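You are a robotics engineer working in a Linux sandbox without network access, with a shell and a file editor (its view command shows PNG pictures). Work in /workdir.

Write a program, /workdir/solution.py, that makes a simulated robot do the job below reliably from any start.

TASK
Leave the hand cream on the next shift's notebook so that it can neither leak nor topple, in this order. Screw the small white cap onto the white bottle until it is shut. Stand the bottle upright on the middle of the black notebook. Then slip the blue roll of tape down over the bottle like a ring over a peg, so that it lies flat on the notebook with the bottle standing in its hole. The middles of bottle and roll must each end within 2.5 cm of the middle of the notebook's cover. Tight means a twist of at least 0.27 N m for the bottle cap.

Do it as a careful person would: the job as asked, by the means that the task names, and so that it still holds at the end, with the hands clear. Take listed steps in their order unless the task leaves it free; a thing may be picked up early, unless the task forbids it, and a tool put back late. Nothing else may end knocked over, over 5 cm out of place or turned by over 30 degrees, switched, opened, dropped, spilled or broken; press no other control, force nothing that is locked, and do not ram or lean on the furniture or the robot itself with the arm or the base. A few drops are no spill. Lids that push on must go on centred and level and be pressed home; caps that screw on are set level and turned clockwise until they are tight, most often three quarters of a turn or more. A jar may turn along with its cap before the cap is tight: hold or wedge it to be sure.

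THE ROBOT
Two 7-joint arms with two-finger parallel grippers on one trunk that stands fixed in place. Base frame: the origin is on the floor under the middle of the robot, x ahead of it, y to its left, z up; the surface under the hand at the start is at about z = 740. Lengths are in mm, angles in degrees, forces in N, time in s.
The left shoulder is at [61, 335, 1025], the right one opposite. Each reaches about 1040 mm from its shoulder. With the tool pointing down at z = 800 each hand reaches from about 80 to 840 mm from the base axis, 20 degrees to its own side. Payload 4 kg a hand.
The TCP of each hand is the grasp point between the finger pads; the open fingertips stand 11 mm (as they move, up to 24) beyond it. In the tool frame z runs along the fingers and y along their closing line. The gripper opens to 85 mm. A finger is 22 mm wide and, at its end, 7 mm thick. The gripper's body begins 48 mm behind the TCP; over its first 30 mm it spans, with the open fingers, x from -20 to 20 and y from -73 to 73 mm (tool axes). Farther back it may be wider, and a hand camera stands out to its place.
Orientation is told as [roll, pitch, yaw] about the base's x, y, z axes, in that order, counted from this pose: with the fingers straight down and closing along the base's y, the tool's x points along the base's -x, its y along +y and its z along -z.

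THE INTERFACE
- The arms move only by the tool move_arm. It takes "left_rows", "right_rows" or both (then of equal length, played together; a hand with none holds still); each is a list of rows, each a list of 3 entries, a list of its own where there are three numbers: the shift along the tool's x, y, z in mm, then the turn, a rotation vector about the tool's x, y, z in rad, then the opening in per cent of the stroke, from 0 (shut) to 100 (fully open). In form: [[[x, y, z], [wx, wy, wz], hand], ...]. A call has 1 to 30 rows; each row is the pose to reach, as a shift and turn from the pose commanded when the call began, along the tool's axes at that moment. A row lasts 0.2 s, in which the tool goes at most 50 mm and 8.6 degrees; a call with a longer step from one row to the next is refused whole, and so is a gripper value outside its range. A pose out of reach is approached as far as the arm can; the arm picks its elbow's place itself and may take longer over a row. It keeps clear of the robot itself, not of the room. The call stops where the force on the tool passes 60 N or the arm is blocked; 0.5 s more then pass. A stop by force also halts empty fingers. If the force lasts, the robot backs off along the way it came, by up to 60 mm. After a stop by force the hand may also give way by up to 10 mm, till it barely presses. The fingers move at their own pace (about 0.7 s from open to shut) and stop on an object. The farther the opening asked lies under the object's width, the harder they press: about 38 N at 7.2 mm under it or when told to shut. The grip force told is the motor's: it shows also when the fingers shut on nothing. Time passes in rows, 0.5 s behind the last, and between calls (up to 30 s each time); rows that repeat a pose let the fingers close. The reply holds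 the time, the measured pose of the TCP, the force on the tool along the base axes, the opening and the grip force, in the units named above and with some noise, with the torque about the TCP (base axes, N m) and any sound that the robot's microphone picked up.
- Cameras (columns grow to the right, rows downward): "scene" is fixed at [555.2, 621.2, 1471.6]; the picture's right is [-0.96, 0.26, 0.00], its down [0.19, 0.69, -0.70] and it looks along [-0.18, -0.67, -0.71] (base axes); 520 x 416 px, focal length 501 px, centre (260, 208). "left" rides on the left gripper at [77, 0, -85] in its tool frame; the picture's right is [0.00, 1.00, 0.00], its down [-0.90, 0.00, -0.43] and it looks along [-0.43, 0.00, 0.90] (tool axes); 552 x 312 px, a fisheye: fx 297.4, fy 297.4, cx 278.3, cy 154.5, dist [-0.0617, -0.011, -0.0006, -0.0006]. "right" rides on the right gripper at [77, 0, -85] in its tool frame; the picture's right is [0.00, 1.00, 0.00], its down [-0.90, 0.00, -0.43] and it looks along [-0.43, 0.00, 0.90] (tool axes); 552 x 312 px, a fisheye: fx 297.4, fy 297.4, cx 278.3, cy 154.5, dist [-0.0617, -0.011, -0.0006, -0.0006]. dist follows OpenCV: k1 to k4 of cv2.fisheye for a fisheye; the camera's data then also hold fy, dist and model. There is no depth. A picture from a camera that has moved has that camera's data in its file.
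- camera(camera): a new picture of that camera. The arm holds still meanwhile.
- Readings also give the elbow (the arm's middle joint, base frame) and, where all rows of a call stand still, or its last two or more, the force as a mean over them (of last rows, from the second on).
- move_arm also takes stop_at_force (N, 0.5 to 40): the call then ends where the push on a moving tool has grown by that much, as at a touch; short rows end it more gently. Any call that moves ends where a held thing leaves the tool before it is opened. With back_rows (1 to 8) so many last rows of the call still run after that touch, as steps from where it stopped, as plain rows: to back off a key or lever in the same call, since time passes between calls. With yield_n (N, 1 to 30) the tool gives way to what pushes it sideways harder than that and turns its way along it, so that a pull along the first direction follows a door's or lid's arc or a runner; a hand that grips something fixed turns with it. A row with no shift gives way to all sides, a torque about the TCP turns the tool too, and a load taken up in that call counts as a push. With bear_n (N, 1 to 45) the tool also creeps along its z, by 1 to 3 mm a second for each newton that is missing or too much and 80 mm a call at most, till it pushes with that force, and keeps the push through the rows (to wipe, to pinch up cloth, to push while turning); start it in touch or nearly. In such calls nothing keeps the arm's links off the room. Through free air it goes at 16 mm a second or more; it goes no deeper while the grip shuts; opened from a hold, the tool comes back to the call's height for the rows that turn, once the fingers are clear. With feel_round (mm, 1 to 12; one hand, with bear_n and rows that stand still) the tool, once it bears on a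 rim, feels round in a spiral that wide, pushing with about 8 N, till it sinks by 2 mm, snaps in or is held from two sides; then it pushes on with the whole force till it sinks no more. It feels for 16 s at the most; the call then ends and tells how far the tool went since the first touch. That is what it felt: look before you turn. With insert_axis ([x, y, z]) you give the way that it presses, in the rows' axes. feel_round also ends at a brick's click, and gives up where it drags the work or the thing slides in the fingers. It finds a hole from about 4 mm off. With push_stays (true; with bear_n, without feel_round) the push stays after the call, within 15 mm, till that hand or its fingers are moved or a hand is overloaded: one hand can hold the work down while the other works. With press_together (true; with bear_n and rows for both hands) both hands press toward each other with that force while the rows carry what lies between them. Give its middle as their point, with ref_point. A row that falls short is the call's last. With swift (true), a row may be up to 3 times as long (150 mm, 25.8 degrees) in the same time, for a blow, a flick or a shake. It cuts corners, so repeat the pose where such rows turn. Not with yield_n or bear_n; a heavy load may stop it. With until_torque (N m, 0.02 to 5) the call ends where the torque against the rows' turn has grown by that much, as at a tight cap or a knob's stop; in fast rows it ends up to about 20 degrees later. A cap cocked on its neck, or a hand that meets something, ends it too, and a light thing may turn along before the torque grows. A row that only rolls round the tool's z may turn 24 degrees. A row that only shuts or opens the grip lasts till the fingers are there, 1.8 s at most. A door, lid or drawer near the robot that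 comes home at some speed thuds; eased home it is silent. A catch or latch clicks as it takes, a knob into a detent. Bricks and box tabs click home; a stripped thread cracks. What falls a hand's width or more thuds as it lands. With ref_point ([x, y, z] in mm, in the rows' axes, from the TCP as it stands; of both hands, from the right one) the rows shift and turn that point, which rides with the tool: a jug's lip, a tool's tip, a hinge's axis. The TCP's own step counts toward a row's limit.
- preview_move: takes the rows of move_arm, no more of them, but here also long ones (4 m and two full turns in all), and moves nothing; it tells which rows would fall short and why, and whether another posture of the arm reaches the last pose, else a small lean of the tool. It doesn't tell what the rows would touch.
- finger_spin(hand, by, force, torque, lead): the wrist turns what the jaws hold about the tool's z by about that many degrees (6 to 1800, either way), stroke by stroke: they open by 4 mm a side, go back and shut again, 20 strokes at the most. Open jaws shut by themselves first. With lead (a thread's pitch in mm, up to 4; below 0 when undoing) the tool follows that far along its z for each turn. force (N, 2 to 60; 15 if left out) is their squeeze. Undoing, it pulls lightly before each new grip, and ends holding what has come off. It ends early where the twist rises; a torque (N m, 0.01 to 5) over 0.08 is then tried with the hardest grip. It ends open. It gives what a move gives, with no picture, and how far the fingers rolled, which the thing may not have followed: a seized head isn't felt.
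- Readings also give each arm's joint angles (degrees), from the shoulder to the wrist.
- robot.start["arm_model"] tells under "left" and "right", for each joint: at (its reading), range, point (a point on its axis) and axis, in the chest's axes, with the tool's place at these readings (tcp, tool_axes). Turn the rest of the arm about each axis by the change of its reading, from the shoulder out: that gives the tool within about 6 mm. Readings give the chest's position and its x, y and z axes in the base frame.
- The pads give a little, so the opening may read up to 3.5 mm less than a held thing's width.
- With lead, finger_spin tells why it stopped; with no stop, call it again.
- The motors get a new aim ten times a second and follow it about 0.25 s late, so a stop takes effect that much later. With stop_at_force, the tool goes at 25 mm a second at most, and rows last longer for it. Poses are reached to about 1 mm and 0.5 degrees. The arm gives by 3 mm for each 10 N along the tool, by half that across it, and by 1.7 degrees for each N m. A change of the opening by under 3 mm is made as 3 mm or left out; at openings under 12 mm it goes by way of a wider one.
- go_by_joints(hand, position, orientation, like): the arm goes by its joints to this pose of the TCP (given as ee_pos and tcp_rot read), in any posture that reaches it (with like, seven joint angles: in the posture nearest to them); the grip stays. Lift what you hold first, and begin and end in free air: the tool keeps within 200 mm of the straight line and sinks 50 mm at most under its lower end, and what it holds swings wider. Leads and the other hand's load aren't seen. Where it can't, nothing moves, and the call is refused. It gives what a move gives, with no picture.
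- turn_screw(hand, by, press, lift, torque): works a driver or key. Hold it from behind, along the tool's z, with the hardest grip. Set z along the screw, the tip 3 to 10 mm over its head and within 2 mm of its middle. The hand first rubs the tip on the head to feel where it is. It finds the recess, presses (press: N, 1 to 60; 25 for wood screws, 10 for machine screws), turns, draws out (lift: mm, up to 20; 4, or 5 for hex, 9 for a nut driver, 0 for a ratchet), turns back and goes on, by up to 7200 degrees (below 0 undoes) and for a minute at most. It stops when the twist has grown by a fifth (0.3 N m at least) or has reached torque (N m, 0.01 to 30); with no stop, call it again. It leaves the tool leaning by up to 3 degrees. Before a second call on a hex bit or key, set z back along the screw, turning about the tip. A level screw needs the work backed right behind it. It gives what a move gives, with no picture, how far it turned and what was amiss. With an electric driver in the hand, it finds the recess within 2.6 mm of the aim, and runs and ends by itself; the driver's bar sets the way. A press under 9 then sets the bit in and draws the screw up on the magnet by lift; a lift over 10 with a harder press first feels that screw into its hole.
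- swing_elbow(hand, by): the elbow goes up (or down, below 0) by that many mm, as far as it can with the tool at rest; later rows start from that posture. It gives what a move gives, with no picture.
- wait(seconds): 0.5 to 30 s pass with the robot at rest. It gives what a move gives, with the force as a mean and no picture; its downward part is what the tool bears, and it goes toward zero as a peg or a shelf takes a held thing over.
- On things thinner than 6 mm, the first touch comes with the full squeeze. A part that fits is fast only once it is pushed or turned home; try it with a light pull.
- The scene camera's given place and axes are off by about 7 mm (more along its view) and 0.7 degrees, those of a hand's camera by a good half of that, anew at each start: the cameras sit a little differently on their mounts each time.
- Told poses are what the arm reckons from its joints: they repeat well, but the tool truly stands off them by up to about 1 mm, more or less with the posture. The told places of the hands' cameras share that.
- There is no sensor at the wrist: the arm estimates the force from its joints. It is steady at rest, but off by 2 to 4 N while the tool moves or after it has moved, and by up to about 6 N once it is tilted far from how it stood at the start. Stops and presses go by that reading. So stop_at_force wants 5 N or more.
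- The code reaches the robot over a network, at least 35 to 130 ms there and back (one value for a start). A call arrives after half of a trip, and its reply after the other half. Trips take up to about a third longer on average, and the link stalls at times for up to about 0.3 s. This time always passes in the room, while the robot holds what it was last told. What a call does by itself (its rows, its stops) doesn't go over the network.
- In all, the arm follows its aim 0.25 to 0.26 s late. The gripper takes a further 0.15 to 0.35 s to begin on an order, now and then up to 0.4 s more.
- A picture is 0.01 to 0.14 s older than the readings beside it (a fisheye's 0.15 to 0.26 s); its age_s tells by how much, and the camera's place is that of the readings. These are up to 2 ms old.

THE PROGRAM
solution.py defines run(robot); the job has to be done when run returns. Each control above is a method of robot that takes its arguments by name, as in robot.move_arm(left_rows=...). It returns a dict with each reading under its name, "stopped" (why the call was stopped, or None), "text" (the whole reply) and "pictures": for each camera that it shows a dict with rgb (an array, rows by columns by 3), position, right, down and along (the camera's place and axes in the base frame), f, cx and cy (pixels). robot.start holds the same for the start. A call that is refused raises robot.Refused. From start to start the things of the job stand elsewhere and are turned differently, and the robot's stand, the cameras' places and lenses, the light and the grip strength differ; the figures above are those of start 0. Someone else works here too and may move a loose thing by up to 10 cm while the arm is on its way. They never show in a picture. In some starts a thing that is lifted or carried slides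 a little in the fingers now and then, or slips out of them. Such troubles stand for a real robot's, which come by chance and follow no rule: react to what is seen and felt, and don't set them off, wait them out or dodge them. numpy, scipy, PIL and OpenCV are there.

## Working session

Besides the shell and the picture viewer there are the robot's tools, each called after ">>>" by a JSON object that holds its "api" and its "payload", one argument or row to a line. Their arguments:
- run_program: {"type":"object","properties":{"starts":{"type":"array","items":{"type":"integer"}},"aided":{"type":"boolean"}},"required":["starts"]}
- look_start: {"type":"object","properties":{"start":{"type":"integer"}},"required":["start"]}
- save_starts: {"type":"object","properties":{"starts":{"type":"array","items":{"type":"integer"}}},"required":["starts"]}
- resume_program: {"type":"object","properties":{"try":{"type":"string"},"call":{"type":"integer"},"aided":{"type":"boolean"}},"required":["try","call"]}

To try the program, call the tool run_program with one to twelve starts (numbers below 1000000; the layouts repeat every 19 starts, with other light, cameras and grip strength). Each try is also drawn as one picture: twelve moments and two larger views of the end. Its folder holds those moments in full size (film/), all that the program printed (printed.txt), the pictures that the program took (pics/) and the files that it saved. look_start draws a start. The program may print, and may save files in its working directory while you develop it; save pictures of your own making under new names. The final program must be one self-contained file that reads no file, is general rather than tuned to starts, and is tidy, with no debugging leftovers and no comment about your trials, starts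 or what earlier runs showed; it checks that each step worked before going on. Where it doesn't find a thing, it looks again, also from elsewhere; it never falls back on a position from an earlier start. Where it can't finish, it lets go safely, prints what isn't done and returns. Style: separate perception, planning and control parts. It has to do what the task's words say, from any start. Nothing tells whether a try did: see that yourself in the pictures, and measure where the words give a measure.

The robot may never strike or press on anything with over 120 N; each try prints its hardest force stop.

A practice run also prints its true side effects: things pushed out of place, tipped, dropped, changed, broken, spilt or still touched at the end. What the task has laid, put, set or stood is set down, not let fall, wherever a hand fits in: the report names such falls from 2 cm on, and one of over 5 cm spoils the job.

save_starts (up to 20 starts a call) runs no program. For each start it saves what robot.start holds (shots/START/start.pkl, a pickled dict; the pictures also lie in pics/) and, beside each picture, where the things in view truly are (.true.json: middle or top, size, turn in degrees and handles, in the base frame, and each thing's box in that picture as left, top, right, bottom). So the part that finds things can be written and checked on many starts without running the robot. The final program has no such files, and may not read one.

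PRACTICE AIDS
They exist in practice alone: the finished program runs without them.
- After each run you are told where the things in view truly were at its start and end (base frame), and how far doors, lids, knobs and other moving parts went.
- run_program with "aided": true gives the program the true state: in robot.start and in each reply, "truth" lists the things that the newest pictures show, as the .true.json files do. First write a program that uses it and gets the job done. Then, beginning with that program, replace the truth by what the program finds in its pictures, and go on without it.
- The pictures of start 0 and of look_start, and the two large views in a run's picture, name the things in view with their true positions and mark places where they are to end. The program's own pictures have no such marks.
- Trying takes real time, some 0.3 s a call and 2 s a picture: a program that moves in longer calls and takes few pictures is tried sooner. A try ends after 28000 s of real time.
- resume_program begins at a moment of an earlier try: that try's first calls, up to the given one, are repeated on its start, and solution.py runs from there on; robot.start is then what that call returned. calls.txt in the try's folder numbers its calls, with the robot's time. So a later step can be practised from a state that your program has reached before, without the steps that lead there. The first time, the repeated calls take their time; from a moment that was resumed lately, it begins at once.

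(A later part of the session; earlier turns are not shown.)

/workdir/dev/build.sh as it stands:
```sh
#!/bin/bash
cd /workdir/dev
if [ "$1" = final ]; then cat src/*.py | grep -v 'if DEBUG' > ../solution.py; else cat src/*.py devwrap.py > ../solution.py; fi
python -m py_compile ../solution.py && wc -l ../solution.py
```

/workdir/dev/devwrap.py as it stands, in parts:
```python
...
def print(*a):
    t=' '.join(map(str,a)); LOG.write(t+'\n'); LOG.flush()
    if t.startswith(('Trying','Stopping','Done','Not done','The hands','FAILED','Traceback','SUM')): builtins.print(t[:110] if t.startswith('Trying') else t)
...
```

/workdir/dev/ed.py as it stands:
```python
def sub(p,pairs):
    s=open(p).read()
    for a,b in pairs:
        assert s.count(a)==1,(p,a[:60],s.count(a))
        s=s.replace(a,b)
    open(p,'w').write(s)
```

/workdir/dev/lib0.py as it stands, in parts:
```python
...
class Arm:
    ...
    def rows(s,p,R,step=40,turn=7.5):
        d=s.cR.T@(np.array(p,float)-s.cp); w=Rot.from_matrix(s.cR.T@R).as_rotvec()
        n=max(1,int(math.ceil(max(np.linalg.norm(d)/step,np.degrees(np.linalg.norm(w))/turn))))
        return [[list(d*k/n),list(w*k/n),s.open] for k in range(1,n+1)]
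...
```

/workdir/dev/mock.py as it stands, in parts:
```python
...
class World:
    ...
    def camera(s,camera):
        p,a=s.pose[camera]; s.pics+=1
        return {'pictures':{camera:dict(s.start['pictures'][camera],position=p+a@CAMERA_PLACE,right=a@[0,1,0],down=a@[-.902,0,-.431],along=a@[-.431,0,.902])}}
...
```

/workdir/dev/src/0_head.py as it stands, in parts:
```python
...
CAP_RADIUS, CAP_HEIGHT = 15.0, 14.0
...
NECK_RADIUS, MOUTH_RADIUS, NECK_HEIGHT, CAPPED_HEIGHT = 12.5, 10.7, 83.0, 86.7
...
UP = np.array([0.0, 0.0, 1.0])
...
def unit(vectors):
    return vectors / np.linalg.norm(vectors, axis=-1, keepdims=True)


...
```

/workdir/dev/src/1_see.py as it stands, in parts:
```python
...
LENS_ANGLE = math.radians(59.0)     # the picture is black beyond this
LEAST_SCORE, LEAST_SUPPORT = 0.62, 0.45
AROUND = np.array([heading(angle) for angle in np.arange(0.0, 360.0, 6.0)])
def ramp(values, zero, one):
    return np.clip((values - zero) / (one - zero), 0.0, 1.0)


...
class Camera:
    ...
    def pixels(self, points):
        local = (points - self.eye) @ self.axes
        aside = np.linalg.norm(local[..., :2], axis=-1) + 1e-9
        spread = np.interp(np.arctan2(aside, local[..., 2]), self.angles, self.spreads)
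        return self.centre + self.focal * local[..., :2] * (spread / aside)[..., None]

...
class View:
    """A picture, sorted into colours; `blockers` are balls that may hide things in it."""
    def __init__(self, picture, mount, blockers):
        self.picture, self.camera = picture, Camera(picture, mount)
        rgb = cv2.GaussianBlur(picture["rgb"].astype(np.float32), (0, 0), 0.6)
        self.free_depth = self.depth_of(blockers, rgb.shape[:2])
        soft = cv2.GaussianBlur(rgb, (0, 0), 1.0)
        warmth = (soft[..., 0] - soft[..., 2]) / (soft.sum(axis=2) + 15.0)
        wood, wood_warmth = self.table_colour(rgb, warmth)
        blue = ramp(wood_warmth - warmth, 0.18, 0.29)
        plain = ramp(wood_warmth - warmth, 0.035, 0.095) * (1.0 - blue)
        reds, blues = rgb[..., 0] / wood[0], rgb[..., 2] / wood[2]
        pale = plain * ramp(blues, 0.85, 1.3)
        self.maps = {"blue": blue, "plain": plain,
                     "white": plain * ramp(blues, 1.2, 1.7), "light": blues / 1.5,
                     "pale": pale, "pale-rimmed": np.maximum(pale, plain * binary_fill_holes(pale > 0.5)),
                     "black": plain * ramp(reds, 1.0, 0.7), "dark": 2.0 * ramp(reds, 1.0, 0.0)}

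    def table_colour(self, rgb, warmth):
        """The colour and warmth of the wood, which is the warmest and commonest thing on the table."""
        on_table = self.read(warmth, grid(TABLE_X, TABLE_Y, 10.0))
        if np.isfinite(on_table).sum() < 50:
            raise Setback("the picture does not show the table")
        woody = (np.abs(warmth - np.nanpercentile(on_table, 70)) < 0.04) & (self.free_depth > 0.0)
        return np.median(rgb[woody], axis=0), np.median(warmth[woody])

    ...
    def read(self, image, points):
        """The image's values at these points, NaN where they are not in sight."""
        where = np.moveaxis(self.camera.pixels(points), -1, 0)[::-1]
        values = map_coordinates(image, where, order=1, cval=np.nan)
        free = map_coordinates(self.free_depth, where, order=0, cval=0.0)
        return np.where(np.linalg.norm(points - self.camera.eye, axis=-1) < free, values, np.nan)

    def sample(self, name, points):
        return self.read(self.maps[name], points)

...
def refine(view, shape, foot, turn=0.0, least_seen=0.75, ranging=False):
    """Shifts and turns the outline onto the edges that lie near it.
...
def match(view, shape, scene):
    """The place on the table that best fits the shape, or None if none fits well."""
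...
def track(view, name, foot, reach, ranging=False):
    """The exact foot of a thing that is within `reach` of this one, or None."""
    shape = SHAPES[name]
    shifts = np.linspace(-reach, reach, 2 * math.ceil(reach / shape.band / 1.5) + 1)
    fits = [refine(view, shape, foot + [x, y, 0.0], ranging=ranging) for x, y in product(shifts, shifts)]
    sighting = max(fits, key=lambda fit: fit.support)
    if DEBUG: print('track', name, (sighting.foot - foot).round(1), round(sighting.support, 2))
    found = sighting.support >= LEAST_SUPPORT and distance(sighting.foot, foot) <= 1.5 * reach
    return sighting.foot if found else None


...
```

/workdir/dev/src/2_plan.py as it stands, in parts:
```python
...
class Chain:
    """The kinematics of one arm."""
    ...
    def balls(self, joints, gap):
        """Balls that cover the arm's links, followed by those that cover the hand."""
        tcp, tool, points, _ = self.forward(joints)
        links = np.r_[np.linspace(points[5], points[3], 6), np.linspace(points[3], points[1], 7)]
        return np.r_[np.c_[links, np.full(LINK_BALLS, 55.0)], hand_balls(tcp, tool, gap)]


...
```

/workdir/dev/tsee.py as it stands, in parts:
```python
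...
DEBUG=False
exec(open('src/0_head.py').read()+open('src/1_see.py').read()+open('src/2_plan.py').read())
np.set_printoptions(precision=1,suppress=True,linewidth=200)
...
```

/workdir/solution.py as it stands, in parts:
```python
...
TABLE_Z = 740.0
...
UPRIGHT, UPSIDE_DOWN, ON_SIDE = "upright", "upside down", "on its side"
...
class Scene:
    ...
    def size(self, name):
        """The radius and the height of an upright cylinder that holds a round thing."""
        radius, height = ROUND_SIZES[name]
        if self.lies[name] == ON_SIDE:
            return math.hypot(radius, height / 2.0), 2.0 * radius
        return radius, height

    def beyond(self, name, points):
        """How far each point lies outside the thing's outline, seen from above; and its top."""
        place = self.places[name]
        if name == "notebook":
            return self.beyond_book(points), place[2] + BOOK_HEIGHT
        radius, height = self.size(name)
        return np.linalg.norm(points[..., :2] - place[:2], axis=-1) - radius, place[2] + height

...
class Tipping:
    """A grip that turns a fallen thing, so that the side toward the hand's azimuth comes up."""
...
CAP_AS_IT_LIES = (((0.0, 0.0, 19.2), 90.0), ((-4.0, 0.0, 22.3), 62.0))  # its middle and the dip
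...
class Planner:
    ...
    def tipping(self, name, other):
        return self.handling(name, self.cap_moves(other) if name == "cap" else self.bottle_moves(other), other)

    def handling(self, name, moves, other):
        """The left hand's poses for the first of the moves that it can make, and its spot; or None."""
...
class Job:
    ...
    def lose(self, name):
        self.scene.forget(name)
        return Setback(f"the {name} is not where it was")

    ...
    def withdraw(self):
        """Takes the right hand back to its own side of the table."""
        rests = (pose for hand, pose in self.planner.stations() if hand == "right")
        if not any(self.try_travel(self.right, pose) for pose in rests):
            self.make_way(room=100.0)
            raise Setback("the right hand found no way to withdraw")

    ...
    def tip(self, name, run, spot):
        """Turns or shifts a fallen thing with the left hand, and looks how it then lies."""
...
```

View /tmp/h.png

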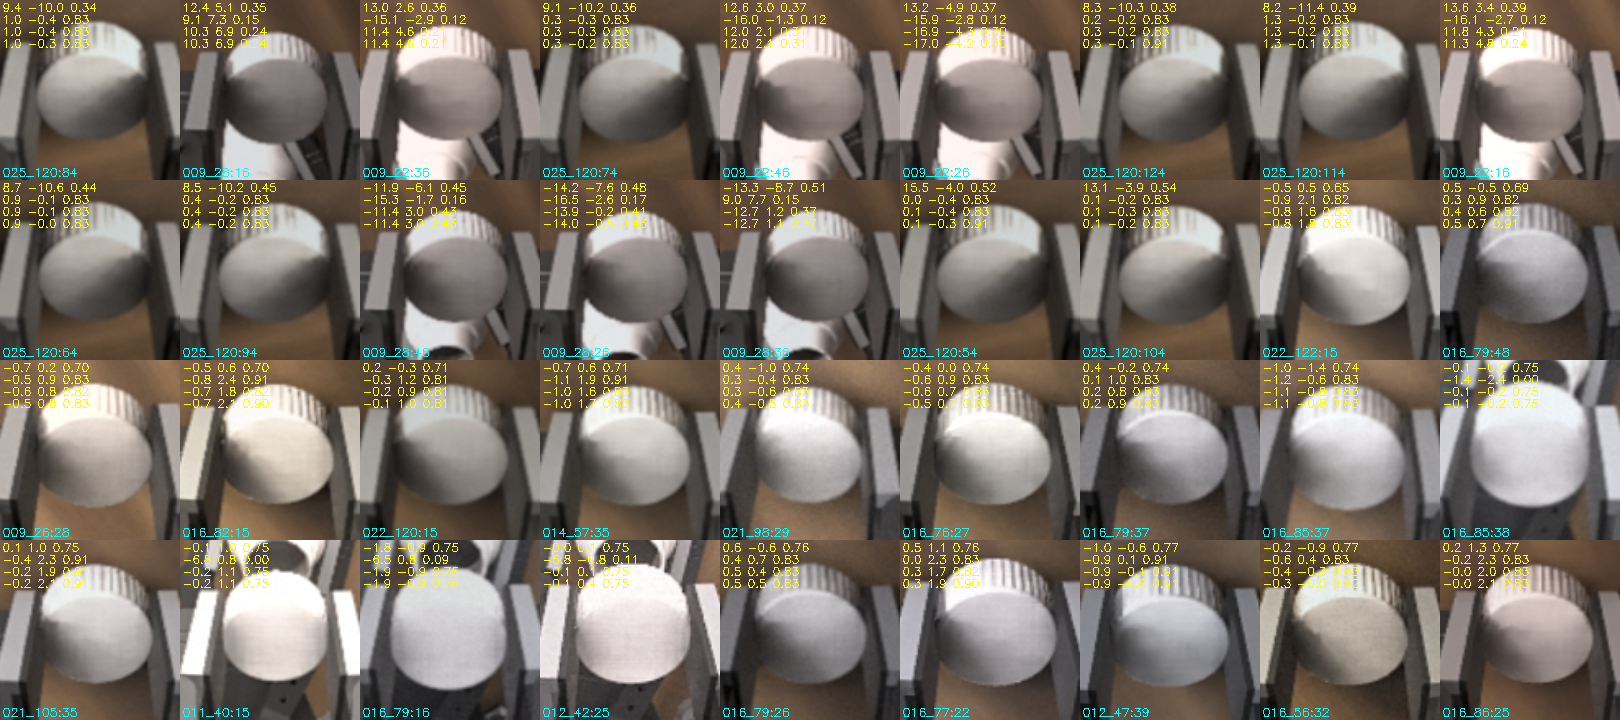

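```bash
cd /workdir/dev; export OMP_NUM_THREADS=1 OPENBLAS_NUM_THREADS=1; python - <<'E'
from ed import sub
sub('src/1_see.py',[
('''LEAST_SCORE, LEAST_SUPPORT = 0.62, 0.45''','''LEAST_SCORE, LEAST_SUPPORT, GOOD_SUPPORT = 0.62, 0.45, 0.62'''),
('''        self.maps = {"blue": blue, "plain": plain,
                     "white": plain * ramp(blues, 1.2, 1.7), "light": blues / 1.5,
''','''        self.maps = {"blue": blue, "plain": plain, "white": plain * ramp(blues, 1.2, 1.7),
                     "light": blues / 1.5, "light or plain": (blues / 1.5 + plain) / 2.0,
'''),
('''    fits = [refine(view, shape, foot + [x, y, 0.0], ranging=ranging) for x, y in product(shifts, shifts)]
    sighting = max(fits, key=lambda fit: fit.support)
''','''    starts = [foot + [x, y, 0.0] for x, y in product(shifts, shifts)]
    fits = [refine(view, shape, start, ranging=ranging) for start in starts]
    if shape.edge_map == "light" and max(fit.support for fit in fits) < GOOD_SUPPORT:
        in_shade = replace(shape, edge_map="light or plain")
        fits += [refine(view, in_shade, start, ranging=ranging) for start in starts]
    sighting = max(fits, key=lambda fit: fit.support)
''')])
E
cat > trackeval.py <<'E'
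import pickle,os,sys,warnings,numpy as np,collections,time
warnings.simplefilter('ignore')
def load(d):
    g={'DEBUG':False,'__name__':'__main__'}; exec(''.join(open(f'{d}/{f}').read() for f in('0_head.py','1_see.py','2_plan.py')),g); return g
A,B=load('src_v45'),load('src')
st=pickle.load(open('../shots/0/start.pkl','rb'))
CH={h:B['Chain'](st['arm_model'][h],np.array(st['chest position'])) for h in('left','right')}
tally=collections.Counter(); sup=collections.defaultdict(list)
for r in sorted(os.listdir('../runs')):
    if r<'012' or not os.path.exists(f'../runs/{r}/shots.pkl'): continue
    k=0
    for i,s in enumerate(pickle.load(open(f'../runs/{r}/shots.pkl','rb'))[:130]):
        if not('load_seen' in s['tag'] or 'find_seat' in s['tag']) or 'ring_bottle' in s['tag']: continue
        h=s['hand']; rd=s['read']; tcp=np.array(rd[h+'_ee_pos']); ax=B['tool_axes'](rd[h+'_tcp_rot']); on=s['scene']['cap_on']
        if h=='right' and rd['right_finger_gap']<30 and 'let_go' in s['tag']: continue
        if 'find_seat' in s['tag']: name,foot,reach='lid' if on else 'mouth',s['scene']['places']['bottle'],8.
        elif h=='left': name,foot,reach='cap',tcp-26.2*B['UP'],6.
        else: name,foot,reach='lid' if on else 'mouth',B['foot_in'](B['pose_of'](tcp,ax)),6. if s['tag'].endswith('lift>load_seen>view') else 3.
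        b=np.concatenate([CH[x].balls(np.array(rd[x+'_joint angles']),rd[x+'_finger_gap']) for x in CH])
        v=B['View'](s['pic'],s['mount'],b); a,n=(g['track'](v,name,foot,reach) for g in(A,B))
        key=('same' if (a is None and n is None) or (a is not None and n is not None and np.abs(a-n).max()<.05) else 'differs', a is not None, n is not None)
        tally[h,name,*key]+=1
        if key[0]=='differs' or n is None: print(r,i,name,s['tag'][-44:-15],*[None if x is None else (x-foot)[:2].round(1) for x in(a,n)],rd[h+'_finger_gap'],s['truth'].get('bottle' if name!='cap' else 'cap',{}).get('tilt'))
for k in sorted(tally): print(k,tally[k])
E
timeout 570 python trackeval.py
```

```text
012_start48 14 mouth shut_bottle>carry>check_hold None None 36.4 0
012_start54 26 lid stand_bottle>carry>check_hold None None 36.4 2
012_start56 16 mouth shut_bottle>carry>check_hold None None 36.9 77
014_start58 52 lid stand_bottle>carry>check_hold None None 36.5 3
016_start56 68 lid stand_bottle>lift>check_hold None None 37.2 1
016_start77 19 mouth shut_bottle [1.  0.6] [1.  0.4] 85.1 0
016_start78 11 mouth shut_bottle [-1.2  0.7] [-1.2  0.2] 85.3 0
016_start79 23 mouth shut_bottle [-0.5  1.4] [-0.4  1.2] 84.9 0
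016_start84 12 mouth shut_bottle [0.8 0.3] [0.9 0. ] 85.2 0
016_start85 40 lid stand_bottle>lift>check_hold None None 36.3 1
021_start105 18 mouth >shut_bottle>carry>check_hold None None 36.5 0
021_start98 37 mouth shut>shut_bottle [-1.2  0.7] [-1.2  0.3] 85.2 0
022_start124 41 lid stand_bottle>lift>check_hold None None 36.4 0
025_start120 9 mouth shut_bottle>lift>check_hold None None 37.5 0
025_start120 45 mouth shut_bottle>carry>check_hold None None 36.9 0
025_start120 54 cap shut_bottle>fetch_cap>lift None [-0.2 -0.3] 29.1 0
025_start120 64 cap shut_bottle>fetch_cap>lift None [-0.9  0.2] 29.1 0
025_start120 74 cap shut_bottle>fetch_cap>lift None [-0.4 -0.1] 29.1 0
025_start120 84 cap shut_bottle>fetch_cap>lift None [-1.1 -0. ] 29.1 0
025_start120 94 cap shut_bottle>fetch_cap>lift None [-0.4 -0.1] 29.1 0
025_start120 104 cap shut_bottle>fetch_cap>lift None [-0.2 -0.2] 29.1 0
025_start120 114 cap shut_bottle>fetch_cap>lift None [-1.3  0.3] 29.1 0
025_start120 124 cap shut_bottle>fetch_cap>lift None [-0.3 -0.1] 29.1 0
('left', 'cap', 'differs', False, True) 8
('left', 'cap', 'same', True, True) 107
('left', 'lid', 'same', True, True) 1
('left', 'mouth', 'differs', True, True) 5
('left', 'mouth', 'same', True, True) 61
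('right', 'lid', 'same', False, False) 5
('right', 'lid', 'same', True, True) 897
('right', 'mouth', 'same', False, False) 5
('right', 'mouth', 'same', True, True) 171
```

```bash
cd /workdir/dev; export OMP_NUM_THREADS=1 OPENBLAS_NUM_THREADS=1; python - <<'E'
import os,re,collections,numpy as np
S=collections.defaultdict(list)
for r in sorted(os.listdir('../runs')):
    p=f'../runs/{r}/log.txt'
    if r<'011' or not os.path.exists(p): continue
    tag=None
    for l in open(p):
        m=re.match(r'\d+ PIC (\d+) (\w+) (\S+)',l)
        if m: tag=(m[2],'>'.join(m[3].split('>')[-3:-1])); pic=m[1]
        m=re.match(r'track (\w+) .* ([\d.]+)$',l)
        if m: S[(*tag,m[1])].append((float(m[2]),r,pic))
for k,v in sorted(S.items()):
    v.sort(); print(k,len(v),np.percentile([x[0] for x in v],[10,50]).round(2),' '.join(f'{a}:{b[:3]}_{b[9:]}:{c}' for a,b,c in v[:5]))
E
```

```text
('left', 'calibrate', 'cap') 144 [0.96 0.98] 0.89:011_28:6 0.9:011_28:4 0.9:011_28:5 0.94:011_40:5 0.95:012_42:4
('left', 'check_hold>load_seen', 'cap') 53 [0.82 0.83] 0.75:011_40:15 0.75:012_42:25 0.75:016_79:16 0.75:016_79:49 0.82:012_48:30
('left', 'lift>load_seen', 'cap') 80 [0.4 0.8] 0.32:025_120:104 0.32:025_120:174 0.36:025_120:134 0.37:025_120:114 0.37:025_120:124
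('left', 'shut_bottle>find_seat', 'lid') 1 [0.62 0.62] 0.62:021_104:25
('left', 'shut_bottle>find_seat', 'mouth') 80 [0.62 0.71] 0.51:016_78:11 0.53:021_98:37 0.54:021_98:48 0.55:016_79:23 0.56:016_77:19
('right', 'check_hold>load_seen', 'lid') 958 [0.79 0.88] 0.24:016_85:40 0.24:022_124:41 0.25:016_56:68 0.7:012_42:39 0.71:012_42:36
('right', 'check_hold>load_seen', 'mouth') 157 [0.73 0.85] 0.05:012_56:16 0.06:012_48:14 0.07:021_105:18 0.07:025_120:45 0.09:025_120:9
('right', 'check_hold>load_seen', 'roll') 65 [0.74 0.94] 0.38:012_49:56 0.39:016_85:75 0.4:022_121:63 0.57:016_78:49 0.57:016_78:50
('right', 'g>hold_bottle', 'mouth') 3 [0.7 0.8] 0.67:014_62:15 0.8:014_57:20 0.82:014_58:17
('right', 'lift>load_seen', 'lid') 50 [0.81 0.92] 0.75:012_50:16 0.77:011_43:17 0.78:012_51:17 0.79:012_54:16 0.8:016_81:17
('right', 'lift>load_seen', 'mouth') 22 [0.8  0.85] 0.79:016_77:12 0.8:025_120:16 0.8:025_120:8 0.82:016_56:12 0.83:012_56:12
('right', 'lift>load_seen', 'roll') 45 [0.91 0.96] 0.75:012_46:39 0.78:016_84:41 0.83:022_122:41 0.91:022_121:66 0.91:022_124:96
('right', 'shut_bottle>hold_bottle', 'mouth') 42 [0.71 0.78] 0.68:022_122:11 0.69:012_54:10 0.7:012_51:11 0.71:015_51:11 0.71:016_78:10
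```

```bash
cd /workdir/dev; export OMP_NUM_THREADS=1 OPENBLAS_NUM_THREADS=1; cat > prank_far.py <<'E'

# test hook: puts the cap far to the right, upright, on its side or upside down
_shut=Job.shut_bottle; FLIPPED=[]
def shut(self):
    if not FLIPPED:
        FLIPPED.append(1); self.withdraw(); sc=self.scene; P=self.planner; other=self.right.balls()
        rng=np.random.default_rng(int(sc.places['bottle'][0]*100)); mode=int(rng.integers(3))
        if mode:
            sc.lies['cap']=UPSIDE_DOWN; sc.maybe_fallen.add('cap'); self.tip('cap',*P.tipping('cap',other))
        if mode==2 and sc.lies['cap']==ON_SIDE:
            self.tip('cap',*P.tipping('cap',other))
        for _ in range(200):
            spot=np.array([rng.uniform(sc.wall-480,sc.wall-130),rng.uniform(-260,-60),TABLE_Z])
            if min(sc.beyond(n,spot)[0] for n in sc.places)<50: continue
            h=sc.size('cap')[1]/2; m,d=CAP_AS_IT_LIES[1]; g=Tipping(m,(h,d),(h,d))
            firsts=sc.turns['cap']+np.array([0,180]) if sc.lies['cap']==ON_SIDE else (-60,-30,60)
            plan=P.handling('cap',product([g],firsts,[spot],(-60,-30,-90)),other)
            if plan: break
        print('SUM prank',mode,sc.lies['cap'],spot,bool(plan))
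        if plan: self.tip('cap',*plan)
        raise self.lose('cap')
    _shut(self)
Job.shut_bottle=shut
E
./build.sh; cat resume_120.py >> ../solution.py; python -m py_compile ../solution.py
```

```text
1823 ../solution.py
```

>>> {"api": "resume_program", "payload": {
  "try": "022_start120",
  "call": 57,
  "aided": true
}}

```text
start 120: the program ran to its end; ended at 804 s after 412 calls; force stops 0; side effects: none; picture: runs/026_start120/film.png
truly, at the start (base frame, mm): hand cream bottle middle [475.0, -14.0, 781.0], turned -89.0 degrees; notebook middle [693.0, -170.0, 746.0], turned 99.0 degrees; masking tape middle [632.0, -363.0, 752.0], turned 58.0 degrees; bottle cap middle [560.0, 220.0, 747.0], turned 90.0 degrees
truly, at the end (base frame, mm): hand cream bottle middle [692.0, -169.0, 794.0], turned -145.0 degrees; notebook middle [693.0, -170.0, 746.0], turned 99.0 degrees; masking tape middle [681.0, -171.0, 765.0], turned 58.0 degrees; bottle cap middle [692.0, -169.0, 832.0], turned 46.0 degrees
Trying again: the left hand was stopped in row 7 (left hand): the held thing left the tool; the commanded pose
Trying again: the left hand was stopped in row 11 (left hand): the held thing left the tool; the commanded pos
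Trying again: the left hand was stopped in row 18 (left hand): the held thing left the tool; the commanded pos
Trying again: the bottle has slid in the fingers.
Trying again: the bottle has slid in the fingers.
Done: the cap is tight, the bottle stands 1 mm and the roll lies 13 mm from the notebook's middle.
SUM calls 412 pics 93 time 803.5 wall 814.0 mount [-0.5 -1.   2.5  0.  -0.   0.1] [ 2.2 -1.9 -5.4  0.   0.   0. ]
```

```bash
cd /workdir/dev; export OMP_NUM_THREADS=1 OPENBLAS_NUM_THREADS=1; ./build.sh; cat prank_far.py >> ../solution.py; python -m py_compile ../solution.py
```

```text
1823 ../solution.py
```

>>> {"api": "run_program", "payload": {
  "starts": [133,136,137,138,141,142,145,147],
  "aided": true
}}

```text
start 133: the program ran to its end; ended at 749 s after 498 calls; force stops 0; side effects: none; picture: runs/027_start133/film.png
truly, at the start (base frame, mm): hand cream bottle middle [334.0, 25.0, 781.0], turned 133.0 degrees; notebook middle [646.0, -131.0, 746.0], turned 56.0 degrees; masking tape middle [345.0, -479.0, 752.0], turned -162.0 degrees; bottle cap middle [510.0, 270.0, 747.0], turned 90.0 degrees
truly, at the end (base frame, mm): hand cream bottle middle [644.0, -129.0, 794.0], turned 41.0 degrees; notebook middle [646.0, -131.0, 746.0], turned 56.0 degrees; masking tape middle [633.0, -135.0, 765.0], turned 173.0 degrees; bottle cap middle [644.0, -129.0, 833.0], turned 156.0 degrees
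SUM prank 0 upright [ 348.4 -218.1  740. ] True
Trying again: the left hand was stopped in row 10 (left hand): the held thing left the tool; the commanded pos
Trying again: the bottle has slid in the fingers.
Trying again: the bottle has slid in the fingers.
Trying again: the bottle has slid in the fingers.
Trying again: the bottle has slid in the fingers.
Trying again: the bottle is not where it was.
Trying again: the bottle is not where it was.
Trying again: the right hand was stopped in row 29 (right hand): the held thing left the tool; the commanded p
Trying again: the bottle is not where it was.
Trying again: the right hand was stopped in row 28 (right hand): the held thing left the tool; the commanded p
Trying again: the roll has slid in the fingers.
Trying again: the right hand was stopped in row 9 (right hand): the held thing left the tool; the commanded po
Done: the cap is tight, the bottle stands 1 mm and the roll lies 14 mm from the notebook's middle.
SUM calls 498 pics 150 time 749.1 wall 786.0 mount [ 1.8 -2.9  1.1  0.1  0.  -0.4] [ 2.2 -2.3  4.   0.   0.   0. ]

start 136: the program ran to its end; ended at 57 s after 26 calls; force stops 0; side effects: none; picture: runs/027_start136/film.png
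truly, at the start (base frame, mm): hand cream bottle middle [462.0, 147.0, 781.0], turned -89.0 degrees; notebook middle [576.0, -96.0, 746.0], turned -122.0 degrees; masking tape middle [452.0, -526.0, 752.0], turned 156.0 degrees; bottle cap middle [510.0, 220.0, 747.0], turned 90.0 degrees
truly, at the end (base frame, mm): hand cream bottle middle [462.0, 147.0, 781.0], turned -89.0 degrees; notebook middle [576.0, -96.0, 746.0], turned -122.0 degrees; masking tape middle [452.0, -526.0, 752.0], turned 156.0 degrees; bottle cap middle [510.0, 220.0, 747.0], turned 90.0 degrees
FAILED Traceback (most recent call last):
  File "solution.py", line 1820, in run
    try: _run(robot)
         ~~~~^^^^^^^
  File "solution.py", line 1766, in run
    job.work()
    ~~~~~~~~^^
  File "solution.py", line 1280, in work
    self.shut_bottle()
    ~~~~~~~~~~~~~~~~^^
  File "solution.py", line 1832, in shut
    sc.lies['cap']=UPSIDE_DOWN; sc.maybe_fallen.add('cap'); self.tip('cap',*P.tipping('cap',other))
                                                            ~~~~~~~~^^^^^^^^^^^^^^^^^^^^^^^^^^^^^^^
TypeError: Value after * must be an iterable, not NoneType

SUM calls 26 pics 7 time 57.4 wall 770.0 mount [ 1.   1.6 -5.9 -0.   0.  -0.5] None

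start 137: the program ran to its end; ended at 829 s after 491 calls; force stops 0; side effects: none; picture: runs/027_start137/film.png
truly, at the start (base frame, mm): hand cream bottle middle [501.0, 98.0, 781.0], turned 55.0 degrees; notebook middle [682.0, 80.0, 746.0], turned 9.0 degrees; masking tape middle [522.0, -245.0, 752.0], turned 25.0 degrees; bottle cap middle [510.0, 270.0, 747.0], turned 90.0 degrees
truly, at the end (base frame, mm): hand cream bottle middle [683.0, 83.0, 794.0], turned 5.0 degrees; notebook middle [682.0, 80.0, 746.0], turned 9.0 degrees; masking tape middle [675.0, 78.0, 765.0], turned 31.0 degrees; bottle cap middle [683.0, 83.0, 833.0], turned 164.0 degrees
SUM prank 1 on its side [ 618.  -106.3  740. ] True
Trying again: the cap is not where it was.
Trying again: the cap had to be brought nearer first.
Trying again: the left hand was stopped in row 13 (left hand): the held thing left the tool; the commanded pos
Trying again: the left hand was stopped (left hand): the held thing left the tool; the commanded pose is now t
Trying again: the right hand was stopped in row 10 (right hand): the held thing left the tool; the commanded p
Trying again: the right hand was stopped in row 15 (right hand): the held thing left the tool; the commanded p
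Trying again: the right hand was stopped in row 7 (right hand): the held thing left the tool; the commanded po
Trying again: the roll has slid in the fingers.
Done: the cap is tight, the bottle stands 1 mm and the roll lies 9 mm from the notebook's middle.
SUM calls 491 pics 110 time 829.4 wall 766.0 mount [-0.6  1.  -3.3 -0.  -0.   0.4] [-2.   3.   2.2  0.   0.   0. ]

start 138: the program ran to its end; ended at 630 s after 358 calls; force stops 0; side effects: none; picture: runs/027_start138/film.png
truly, at the start (base frame, mm): hand cream bottle middle [594.0, 236.0, 781.0], turned -138.0 degrees; notebook middle [456.0, -220.0, 746.0], turned 8.0 degrees; masking tape middle [282.0, -300.0, 752.0], turned -6.0 degrees; bottle cap middle [510.0, 270.0, 747.0], turned 90.0 degrees
truly, at the end (base frame, mm): hand cream bottle middle [458.0, -219.0, 794.0], turned -116.0 degrees; notebook middle [456.0, -220.0, 746.0], turned 8.0 degrees; masking tape middle [465.0, -226.0, 765.0], turned -5.0 degrees; bottle cap middle [458.0, -219.0, 832.0], turned 8.0 degrees
SUM prank 1 on its side [ 616.8 -254.7  740. ] True
Trying again: the cap is not where it was.
Trying again: the cap had to be brought nearer first.
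Done: the cap is tight, the bottle stands 1 mm and the roll lies 11 mm from the notebook's middle.
SUM calls 358 pics 80 time 630.4 wall 770.0 mount [-0.5  1.5  5.1 -0.  -0.   0.4] [ 3.7  2.  -1.7  0.   0.   0. ]

start 141: the program ran to its end; ended at 676 s after 358 calls; force stops 0; side effects: none; picture: runs/027_start141/film.png
truly, at the start (base frame, mm): hand cream bottle middle [474.0, -51.0, 781.0], turned -3.0 degrees; notebook middle [677.0, 98.0, 746.0], turned 146.0 degrees; masking tape middle [245.0, -209.0, 752.0], turned -164.0 degrees; bottle cap middle [510.0, 270.0, 747.0], turned 90.0 degrees
truly, at the end (base frame, mm): hand cream bottle middle [677.0, 99.0, 794.0], turned -43.0 degrees; notebook middle [677.0, 98.0, 746.0], turned 146.0 degrees; masking tape middle [671.0, 91.0, 765.0], turned 93.0 degrees; bottle cap middle [677.0, 99.0, 833.0], turned -166.0 degrees
SUM prank 1 on its side [ 365.  -148.3  740. ] True
Trying again: the cap is not where it was.
Trying again: the cap had to be brought nearer first.
Trying again: the roll has moved.
Done: the cap is tight, the bottle stands 0 mm and the roll lies 10 mm from the notebook's middle.
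SUM calls 358 pics 66 time 676.1 wall 770.0 mount [ 3.9  0.2 -0.2  0.   0.  -0.3] [ 6.5  2.6 -3.   0.   0.   0. ]

start 142: the program ran to its end; ended at 494 s after 282 calls; force stops 0; side effects: none; picture: runs/027_start142/film.png
truly, at the start (base frame, mm): hand cream bottle middle [459.0, 190.0, 781.0], turned 99.0 degrees; notebook middle [483.0, -123.0, 746.0], turned 132.0 degrees; masking tape middle [643.0, -383.0, 752.0], turned -43.0 degrees; bottle cap middle [510.0, 270.0, 747.0], turned 90.0 degrees
truly, at the end (base frame, mm): hand cream bottle middle [481.0, -121.0, 794.0], turned 100.0 degrees; notebook middle [483.0, -123.0, 746.0], turned 132.0 degrees; masking tape middle [489.0, -127.0, 765.0], turned -10.0 degrees; bottle cap middle [481.0, -121.0, 833.0], turned -135.0 degrees
SUM prank 1 on its side [341.5 -76.4 740. ] False
Trying again: the cap is not where it was.
Done: the cap is tight, the bottle stands 2 mm and the roll lies 8 mm from the notebook's middle.
SUM calls 282 pics 57 time 494.2 wall 778.0 mount [-3.1 -1.8  6.3  0.1 -0.   0.5] [ 4.2 -2.2  3.1  0.   0.   0. ]

start 145: the program ran to its end; ended at 796 s after 433 calls; force stops 0; side effects: none; picture: runs/027_start145/film.png
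truly, at the start (base frame, mm): hand cream bottle middle [467.0, 354.0, 781.0], turned 118.0 degrees; notebook middle [566.0, 2.0, 746.0], turned 102.0 degrees; masking tape middle [674.0, -350.0, 752.0], turned 164.0 degrees; bottle cap middle [510.0, 270.0, 747.0], turned 90.0 degrees
truly, at the end (base frame, mm): hand cream bottle middle [565.0, 4.0, 794.0], turned 147.0 degrees; notebook middle [566.0, 2.0, 746.0], turned 102.0 degrees; masking tape middle [573.0, -2.0, 765.0], turned -165.0 degrees; bottle cap middle [565.0, 4.0, 833.0], turned 165.0 degrees
SUM prank 2 upside down [ 599.1 -149.6  740. ] True
Trying again: the cap is not where it was.
Trying again: the cap has moved.
Trying again: the bottle has slid in the fingers.
Trying again: the cap had to be brought nearer first.
Done: the cap is tight, the bottle stands 1 mm and the roll lies 9 mm from the notebook's middle.
SUM calls 433 pics 93 time 796.1 wall 774.0 mount [ 0.1 -1.3 -2.8  0.  -0.  -0.1] [ 4.8 -0.5  4.3  0.   0.   0. ]

start 147: the program ran to its end; ended at 1506 s after 777 calls; force stops 0; side effects: none; picture: runs/027_start147/film.png
truly, at the start (base frame, mm): hand cream bottle middle [624.0, 337.0, 781.0], turned -98.0 degrees; notebook middle [395.0, -10.0, 746.0], turned -109.0 degrees; masking tape middle [471.0, -274.0, 752.0], turned -8.0 degrees; bottle cap middle [510.0, 320.0, 747.0], turned 90.0 degrees
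truly, at the end (base frame, mm): hand cream bottle middle [394.0, -13.0, 794.0], turned 170.0 degrees; notebook middle [395.0, -10.0, 746.0], turned -109.0 degrees; masking tape middle [404.0, -17.0, 765.0], turned 15.0 degrees; bottle cap middle [394.0, -13.0, 832.0], turned 177.0 degrees
SUM prank 2 upside down [ 628.2 -111.2  740. ] True
Trying again: the cap is not where it was.
Trying again: the cap had to be brought nearer first.
Trying again: the cap has slid in the fingers.
Trying again: the left hand was stopped (left hand): the held thing left the tool; the commanded pose is now t
Trying again: the cap has slid in the fingers.
Trying again: the left hand was stopped (left hand): the held thing left the tool; the commanded pose is now t
Trying again: the left hand fell short of [614. 234. 848.].
Trying again: the bottle has slid in the fingers.
Trying again: the bottle has moved.
Trying again: the left hand was stopped in row 9 (left hand): the held thing left the tool; the commanded pose
Trying again: the bottle has slid in the fingers.
Trying again: the bottle has slid in the fingers.
Trying again: the right hand was stopped in row 10 (right hand): the held thing left the tool; the commanded p
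Trying again: the roll has moved.
Trying again: the roll has moved.
Done: the cap is tight, the bottle stands 2 mm and the roll lies 10 mm from the notebook's middle.
SUM calls 777 pics 156 time 1506.3 wall 774.0 mount [-0.3  0.6 -2.7 -0.  -0.  -0.1] [ 1.9  1.4 -4.4  0.   0.   0. ]
```

```bash
cd /workdir/dev; export OMP_NUM_THREADS=1 OPENBLAS_NUM_THREADS=1; for r in 133; do grep -n -B7 "Trying again: the bottle is not where" ../runs/027_start$r/log.txt | sed -E "s/ q \[[^]]*\]//" | cut -c1-190; done; grep -n -B9 -A3 "fell short" ../runs/027_start147/log.txt | cut -c1-260;  grep -n -B4 "has moved" ../runs/027_start147/log.txt | sed -E "s/ q \[[^]]*\]//" | cut -c1-160
```

```text
620-track roll [-0.4  0.1  0. ] 0.81
621-      T roll [648.0, -136.0, 892.0] tilt 2 yaw -132.0
622-358 ring_bottle>carry mo r 483.6 [689.8, -156.6, 907.4] [0.2, 45.0, -104.8] F [-0.9, 1.2, -1.8] gap 20.7  
623-359 PIC 105 right ring_bottle>carry>check_hold>load_seen>view
624-track roll [-0.4  2.4  0. ] 0.93
625-360 PIC 106 right ring_bottle>view
626-lid 1.0 0.55
627:Trying again: the bottle is not where it was.
--
675-track roll [-0.   0.2  0. ] 0.81
676-      T roll [649.0, -135.0, 892.0] tilt 1 yaw -131.0
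677-392 ring_bottle>carry mo r 555.8 [690.5, -154.4, 907.2] [0.0, 44.9, -105.3] F [-0.9, 1.2, -0.9] gap 21.1  
678-393 PIC 115 right ring_bottle>carry>check_hold>load_seen>view
679-track roll [-0.2 -0.5  0. ] 0.96
680-394 PIC 116 right ring_bottle>view
681-lid 1.0 0.53
682:Trying again: the bottle is not where it was.
--
724-track roll [-0.2  0.3  0. ] 0.78
725-      T roll [649.0, -136.0, 891.0] tilt 4 yaw -141.0
726-423 ring_bottle>carry mo r 614.0 [690.7, -154.9, 906.6] [0.1, 44.9, -105.1] F [-2.4, 2.3, -0.9] gap 20.4  
727-424 PIC 126 right ring_bottle>carry>check_hold>load_seen>view
728-track roll [0.3 2.8 0. ] 0.9
729-425 PIC 127 right ring_bottle>view
730-lid 1.0 0.52
731:Trying again: the bottle is not where it was.
706-      T cap [613.0, 238.0, 830.0] tilt 0 yaw -148.0
707-470 shut>shut_bottle>seat_cap mo l 1012.6 [613.2, 239.3, 848.5] [0.2, 0.2, -84.8] F [-0.3, -0.3, 0.8] gap 29.7 q [-2, 46, -21, 77, 18, 59, -117] stopped in row 8 (left hand): the force on the tool changed by as much as was asked; the commanded pose now lie
708-      T bottle [615.0, 234.0, 782.0] tilt 1 yaw -65.0
709-      T cap [615.0, 233.0, 823.0] tilt 1 yaw -148.0
710-471 shut>shut_bottle>seat_cap mo l 1030.2 [614.3, 234.2, 841.8] [0.9, 0.6, -84.5] F [6.3, 9.4, 7.3] gap 29.7 q [0, 46, -18, 78, 16, 57, -117]  ['the left tool went since the first touch: [1.5, -5.9, 0.1]']
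711-      T bottle [613.0, 240.0, 782.0] tilt 1 yaw -65.0
712-      T cap [613.0, 239.0, 823.0] tilt 1 yaw -147.0
713-472 shut>shut_bottle>seat_cap mo l 1032.3 [614.8, 236.8, 841.5] [0.5, 0.6, -84.4] F [-0.2, -1.4, 1.1] gap 38.8 q [0, 47, -18, 78, 16, 58, -117]  
714-473 shut>shut_bottle>seat_cap mo l 1033.3 [609.2, 225.6, 842.8] [-1.1, 0.1, -85.0] F [1.1, -0.5, 1.7] gap 38.8 q [1, 47, -19, 76, 15, 60, -116]  
715:Trying again: the left hand fell short of [614. 234. 848.].
716-474 let_go>release mo l 1034.3 [609.2, 225.5, 842.7] [0.0, -0.2, -85.0] F [1.0, -0.7, 1.2] gap 38.8 q [0, 46, -18, 78, 15, 58, -117]  
717-475 let_go>release mo l 1035.5 [608.5, 226.1, 900.5] [0.3, 0.1, -85.0] F [0.8, -2.3, 1.0] gap 38.8 q [1, 42, -18, 74, 14, 65, -116]  
718-476 let_go>release mo l 1037.1 [608.7, 226.1, 900.0] [0.3, 0.2, -85.0] F [0.4, -2.2, 1.4] gap 85.0 q [1, 42, -18, 74, 14, 65, -116]  
836-556 check_lies>inspect_lie>watch><genexpr>>try_travel>travel go l 1171.4 [605.8, 197.6, 946.1] [-0.1, 20.1, -100.0] F [-2.0, 0.1, -0.2] gap 85.0  
837-557 PIC 95 left check_lies>inspect_lie>look>view
838-lie None Sighting(foot=array([641.3, 170.6, 740. ]), turn=np.float64(234.95580779048944), score=0.9998549681443435, support=0.8013269125402535, lie='upright
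839-    note bottle [641.3 170.6 740. ] on its side 235 err [0.3 0.6]
840:Trying again: the bottle has moved.
--
1166-750 ring_bottle>fetch_roll mo r 1463.0 [500.8, -341.8, 816.6] [0.2, 44.9, -104.9] F [0.8, -1.0, -2.4] gap 44.8  
1167-      T roll [505.0, -234.0, 752.0] tilt 0 yaw -4.0
1168-751 PIC 147 right ring_bottle>fetch_roll>measure>look>view
1169-    note roll [ 486.8 -255.9  740. ] err [-18.2 -21.9]
1170:Trying again: the roll has moved.
--
1173-753 let_go>release mo r 1466.0 [498.8, -347.0, 900.1] [0.2, 44.9, -104.9] F [1.6, -1.6, -3.5] gap 44.8  
1174-754 ring_bottle>fetch_roll>travel go r 1467.5 [528.3, -275.1, 888.0] [0.2, 44.9, -104.9] F [0.5, -0.7, -3.1] gap 44.8  
1175-755 PIC 148 right ring_bottle>fetch_roll>measure>look>view
1176-    note roll [ 532.7 -201.   740. ] err [-0.3 -0. ]
1177:Trying again: the roll has moved.
```

```bash
cd /workdir/dev; export OMP_NUM_THREADS=1 OPENBLAS_NUM_THREADS=1; grep -h "^lid " ../runs/0[12]*/log.txt | awk '{print $3}' | sort -n | head -12 | tr '\n' ' '; cat > lidset.py <<'E'
import pickle,os,sys,warnings,numpy as np,collections
warnings.simplefilter('ignore')
DEBUG=False
exec(''.join(open(f'src/{f}').read() for f in('0_head.py','1_see.py','2_plan.py')))
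st=pickle.load(open('../shots/0/start.pkl','rb'))
CH={h:Chain(st['arm_model'][h],np.array(st['chest position'])) for h in('left','right')}
out=[]
for r in sorted(os.listdir('../runs')):
    if r<'012' or not os.path.exists(f'../runs/{r}/shots.pkl'): continue
    for i,s in enumerate(pickle.load(open(f'../runs/{r}/shots.pkl','rb'))):
        if s['tag']!='ring_bottle>view': continue
        b=np.concatenate([CH[h].balls(np.array(s['read'][h+'_joint angles']),s['read'][h+'_finger_gap']) for h in CH])
        out.append(dict(run=r,i=i,pic=s['pic'],mount=s['mount'],balls=b,foot=s['scene']['places']['bottle'],truth=s['truth']))
pickle.dump(out,open('/tmp/lidset.pkl','wb')); rows=[]
for d in out:
    v=View(d['pic'],d['mount'],d['balls']); top=d['foot']+CAPPED_HEIGHT*UP; P=top+0.5*CAP_RADIUS*AROUND
    px=v.camera.pixels(top); M=np.array([[1.3,0,100-1.3*px[0]],[0,1.3,100-1.3*px[1]]]); t=cv2.warpAffine(d['pic']['rgb'],M,(200,200))
    for q in v.camera.pixels(top+CAP_RADIUS*AROUND[::4]): cv2.circle(t,tuple((M@[*q,1]).astype(int)),1,(255,0,0),-1)
    a=np.nanmean(v.sample('pale',P)); cv2.putText(t,f"{d['run'][9:]}:{d['i']} {a:.2f} L{np.nanmedian(v.sample('light',P)):.2f} P{np.nanmean(v.sample('plain',P)):.1f}",(2,12),0,0.42,(255,255,0),1); rows.append((a,t))
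rows.sort(key=lambda r:r[0]); T=[t for _,t in rows[:16]]; print(len(rows))
cv2.imwrite('/tmp/h.png',np.concatenate([np.concatenate(T[i:i+8],1) for i in (0,8)])[...,::-1])
E
python lidset.py
```

```text
0.52 0.53 0.55 0.62 0.65 0.69 0.84 0.98 0.98 0.99 1.0 1.0 45
```

View /tmp/h.png

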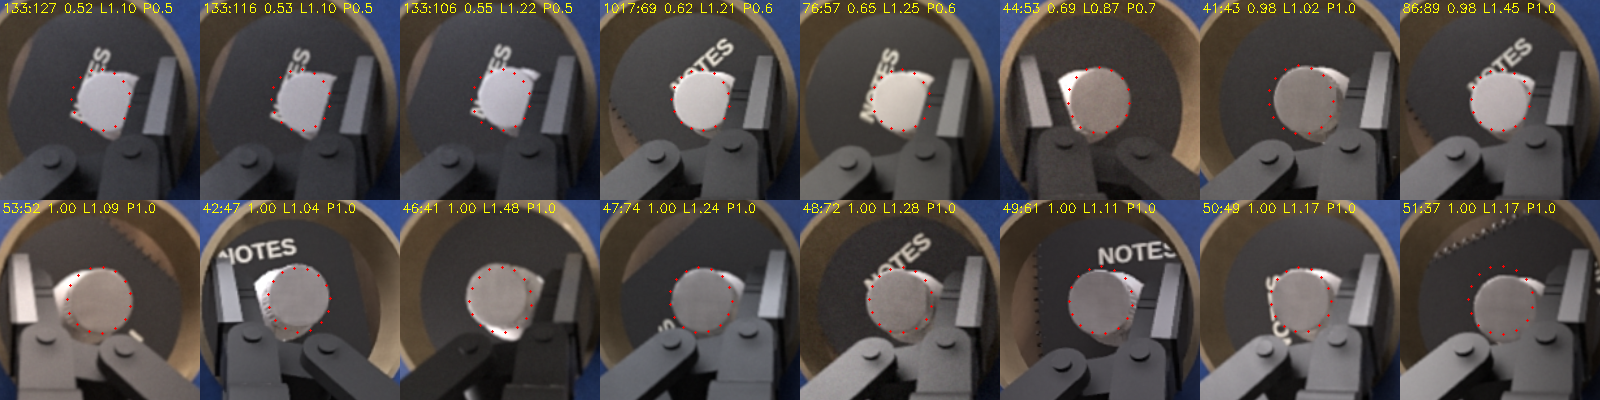

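```bash
cd /workdir/dev; export OMP_NUM_THREADS=1 OPENBLAS_NUM_THREADS=1; cat > lideval.py <<'E'
import pickle,os,sys,warnings,numpy as np,collections
warnings.simplefilter('ignore')
DEBUG=False
exec(''.join(open(f'src/{f}').read() for f in('0_head.py','1_see.py')))
rows=[]
for d in pickle.load(open('/tmp/lidset.pkl','rb')):
    v=View(d['pic'],d['mount'],d['balls']); top=d['foot']+CAPPED_HEIGHT*UP; P=top+0.5*CAP_RADIUS*AROUND
    rgb=cv2.GaussianBlur(d['pic']['rgb'].astype(np.float32),(0,0),0.6); soft=cv2.GaussianBlur(rgb,(0,0),1.); w=(soft[...,0]-soft[...,2])/(soft.sum(2)+15)
    wood,ww=v.table_colour(rgb,w); m=lambda n,P:np.nanmedian(v.sample(n,P))
    ahead=unit((top-v.camera.eye)*[1,1,0]); B=top+27*AROUND
    rows.append((np.nanmean(v.sample('pale',P)),d['run'][9:],d['i'],wood.round(),round(float(ww),3),round(float(np.nanmedian(v.read(w,P))),3),*[round(float(x),2) for x in(m('blue',P),m('light',P),m('light',B),np.nanpercentile(v.sample('light',B),25),np.isfinite(v.sample('light',B)).mean())]))
rows.sort(key=lambda r:r[0])
for r in rows[:9]: print(round(float(r[0]),2),*r[1:])
A=np.array([r[4:] for r in rows]); print('wood warmth',A[:,0].min(),A[:,0].max(),'lid light',A[:,3].min(),'bg',A[:,4].min(),A[:,4].max(),'ratio',(A[:,3]/A[:,4]).min())
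E
python lideval.py
```

```text
0.52 133 127 [134. 118. 110.] 0.057 -0.009 0.0 1.1 0.36 0.34 0.53
0.53 133 116 [128. 113. 105.] 0.057 -0.01 0.0 1.1 0.36 0.35 0.5
0.55 133 106 [128. 112. 105.] 0.057 -0.012 0.0 1.22 0.41 0.38 0.5
0.62 1017 69 [138. 119. 105.] 0.085 0.013 0.0 1.21 0.43 0.4 0.55
0.65 76 57 [142. 121. 100.] 0.107 0.033 0.0 1.25 0.4 0.37 0.55
0.69 44 53 [143. 113.  92.] 0.135 0.057 0.0 0.87 0.38 0.35 0.57
0.98 41 43 [117.  94.  76.] 0.133 0.039 0.0 1.02 0.48 0.46 0.6
0.98 86 89 [115.  94.  80.] 0.11 0.017 0.0 1.45 0.47 0.43 0.53
1.0 53 52 [128.  97.  75.] 0.162 0.061 0.0 1.09 0.51 0.47 0.62
wood warmth 0.057 0.169 lid light 0.87 bg 0.26 0.65 ratio 2.125
```

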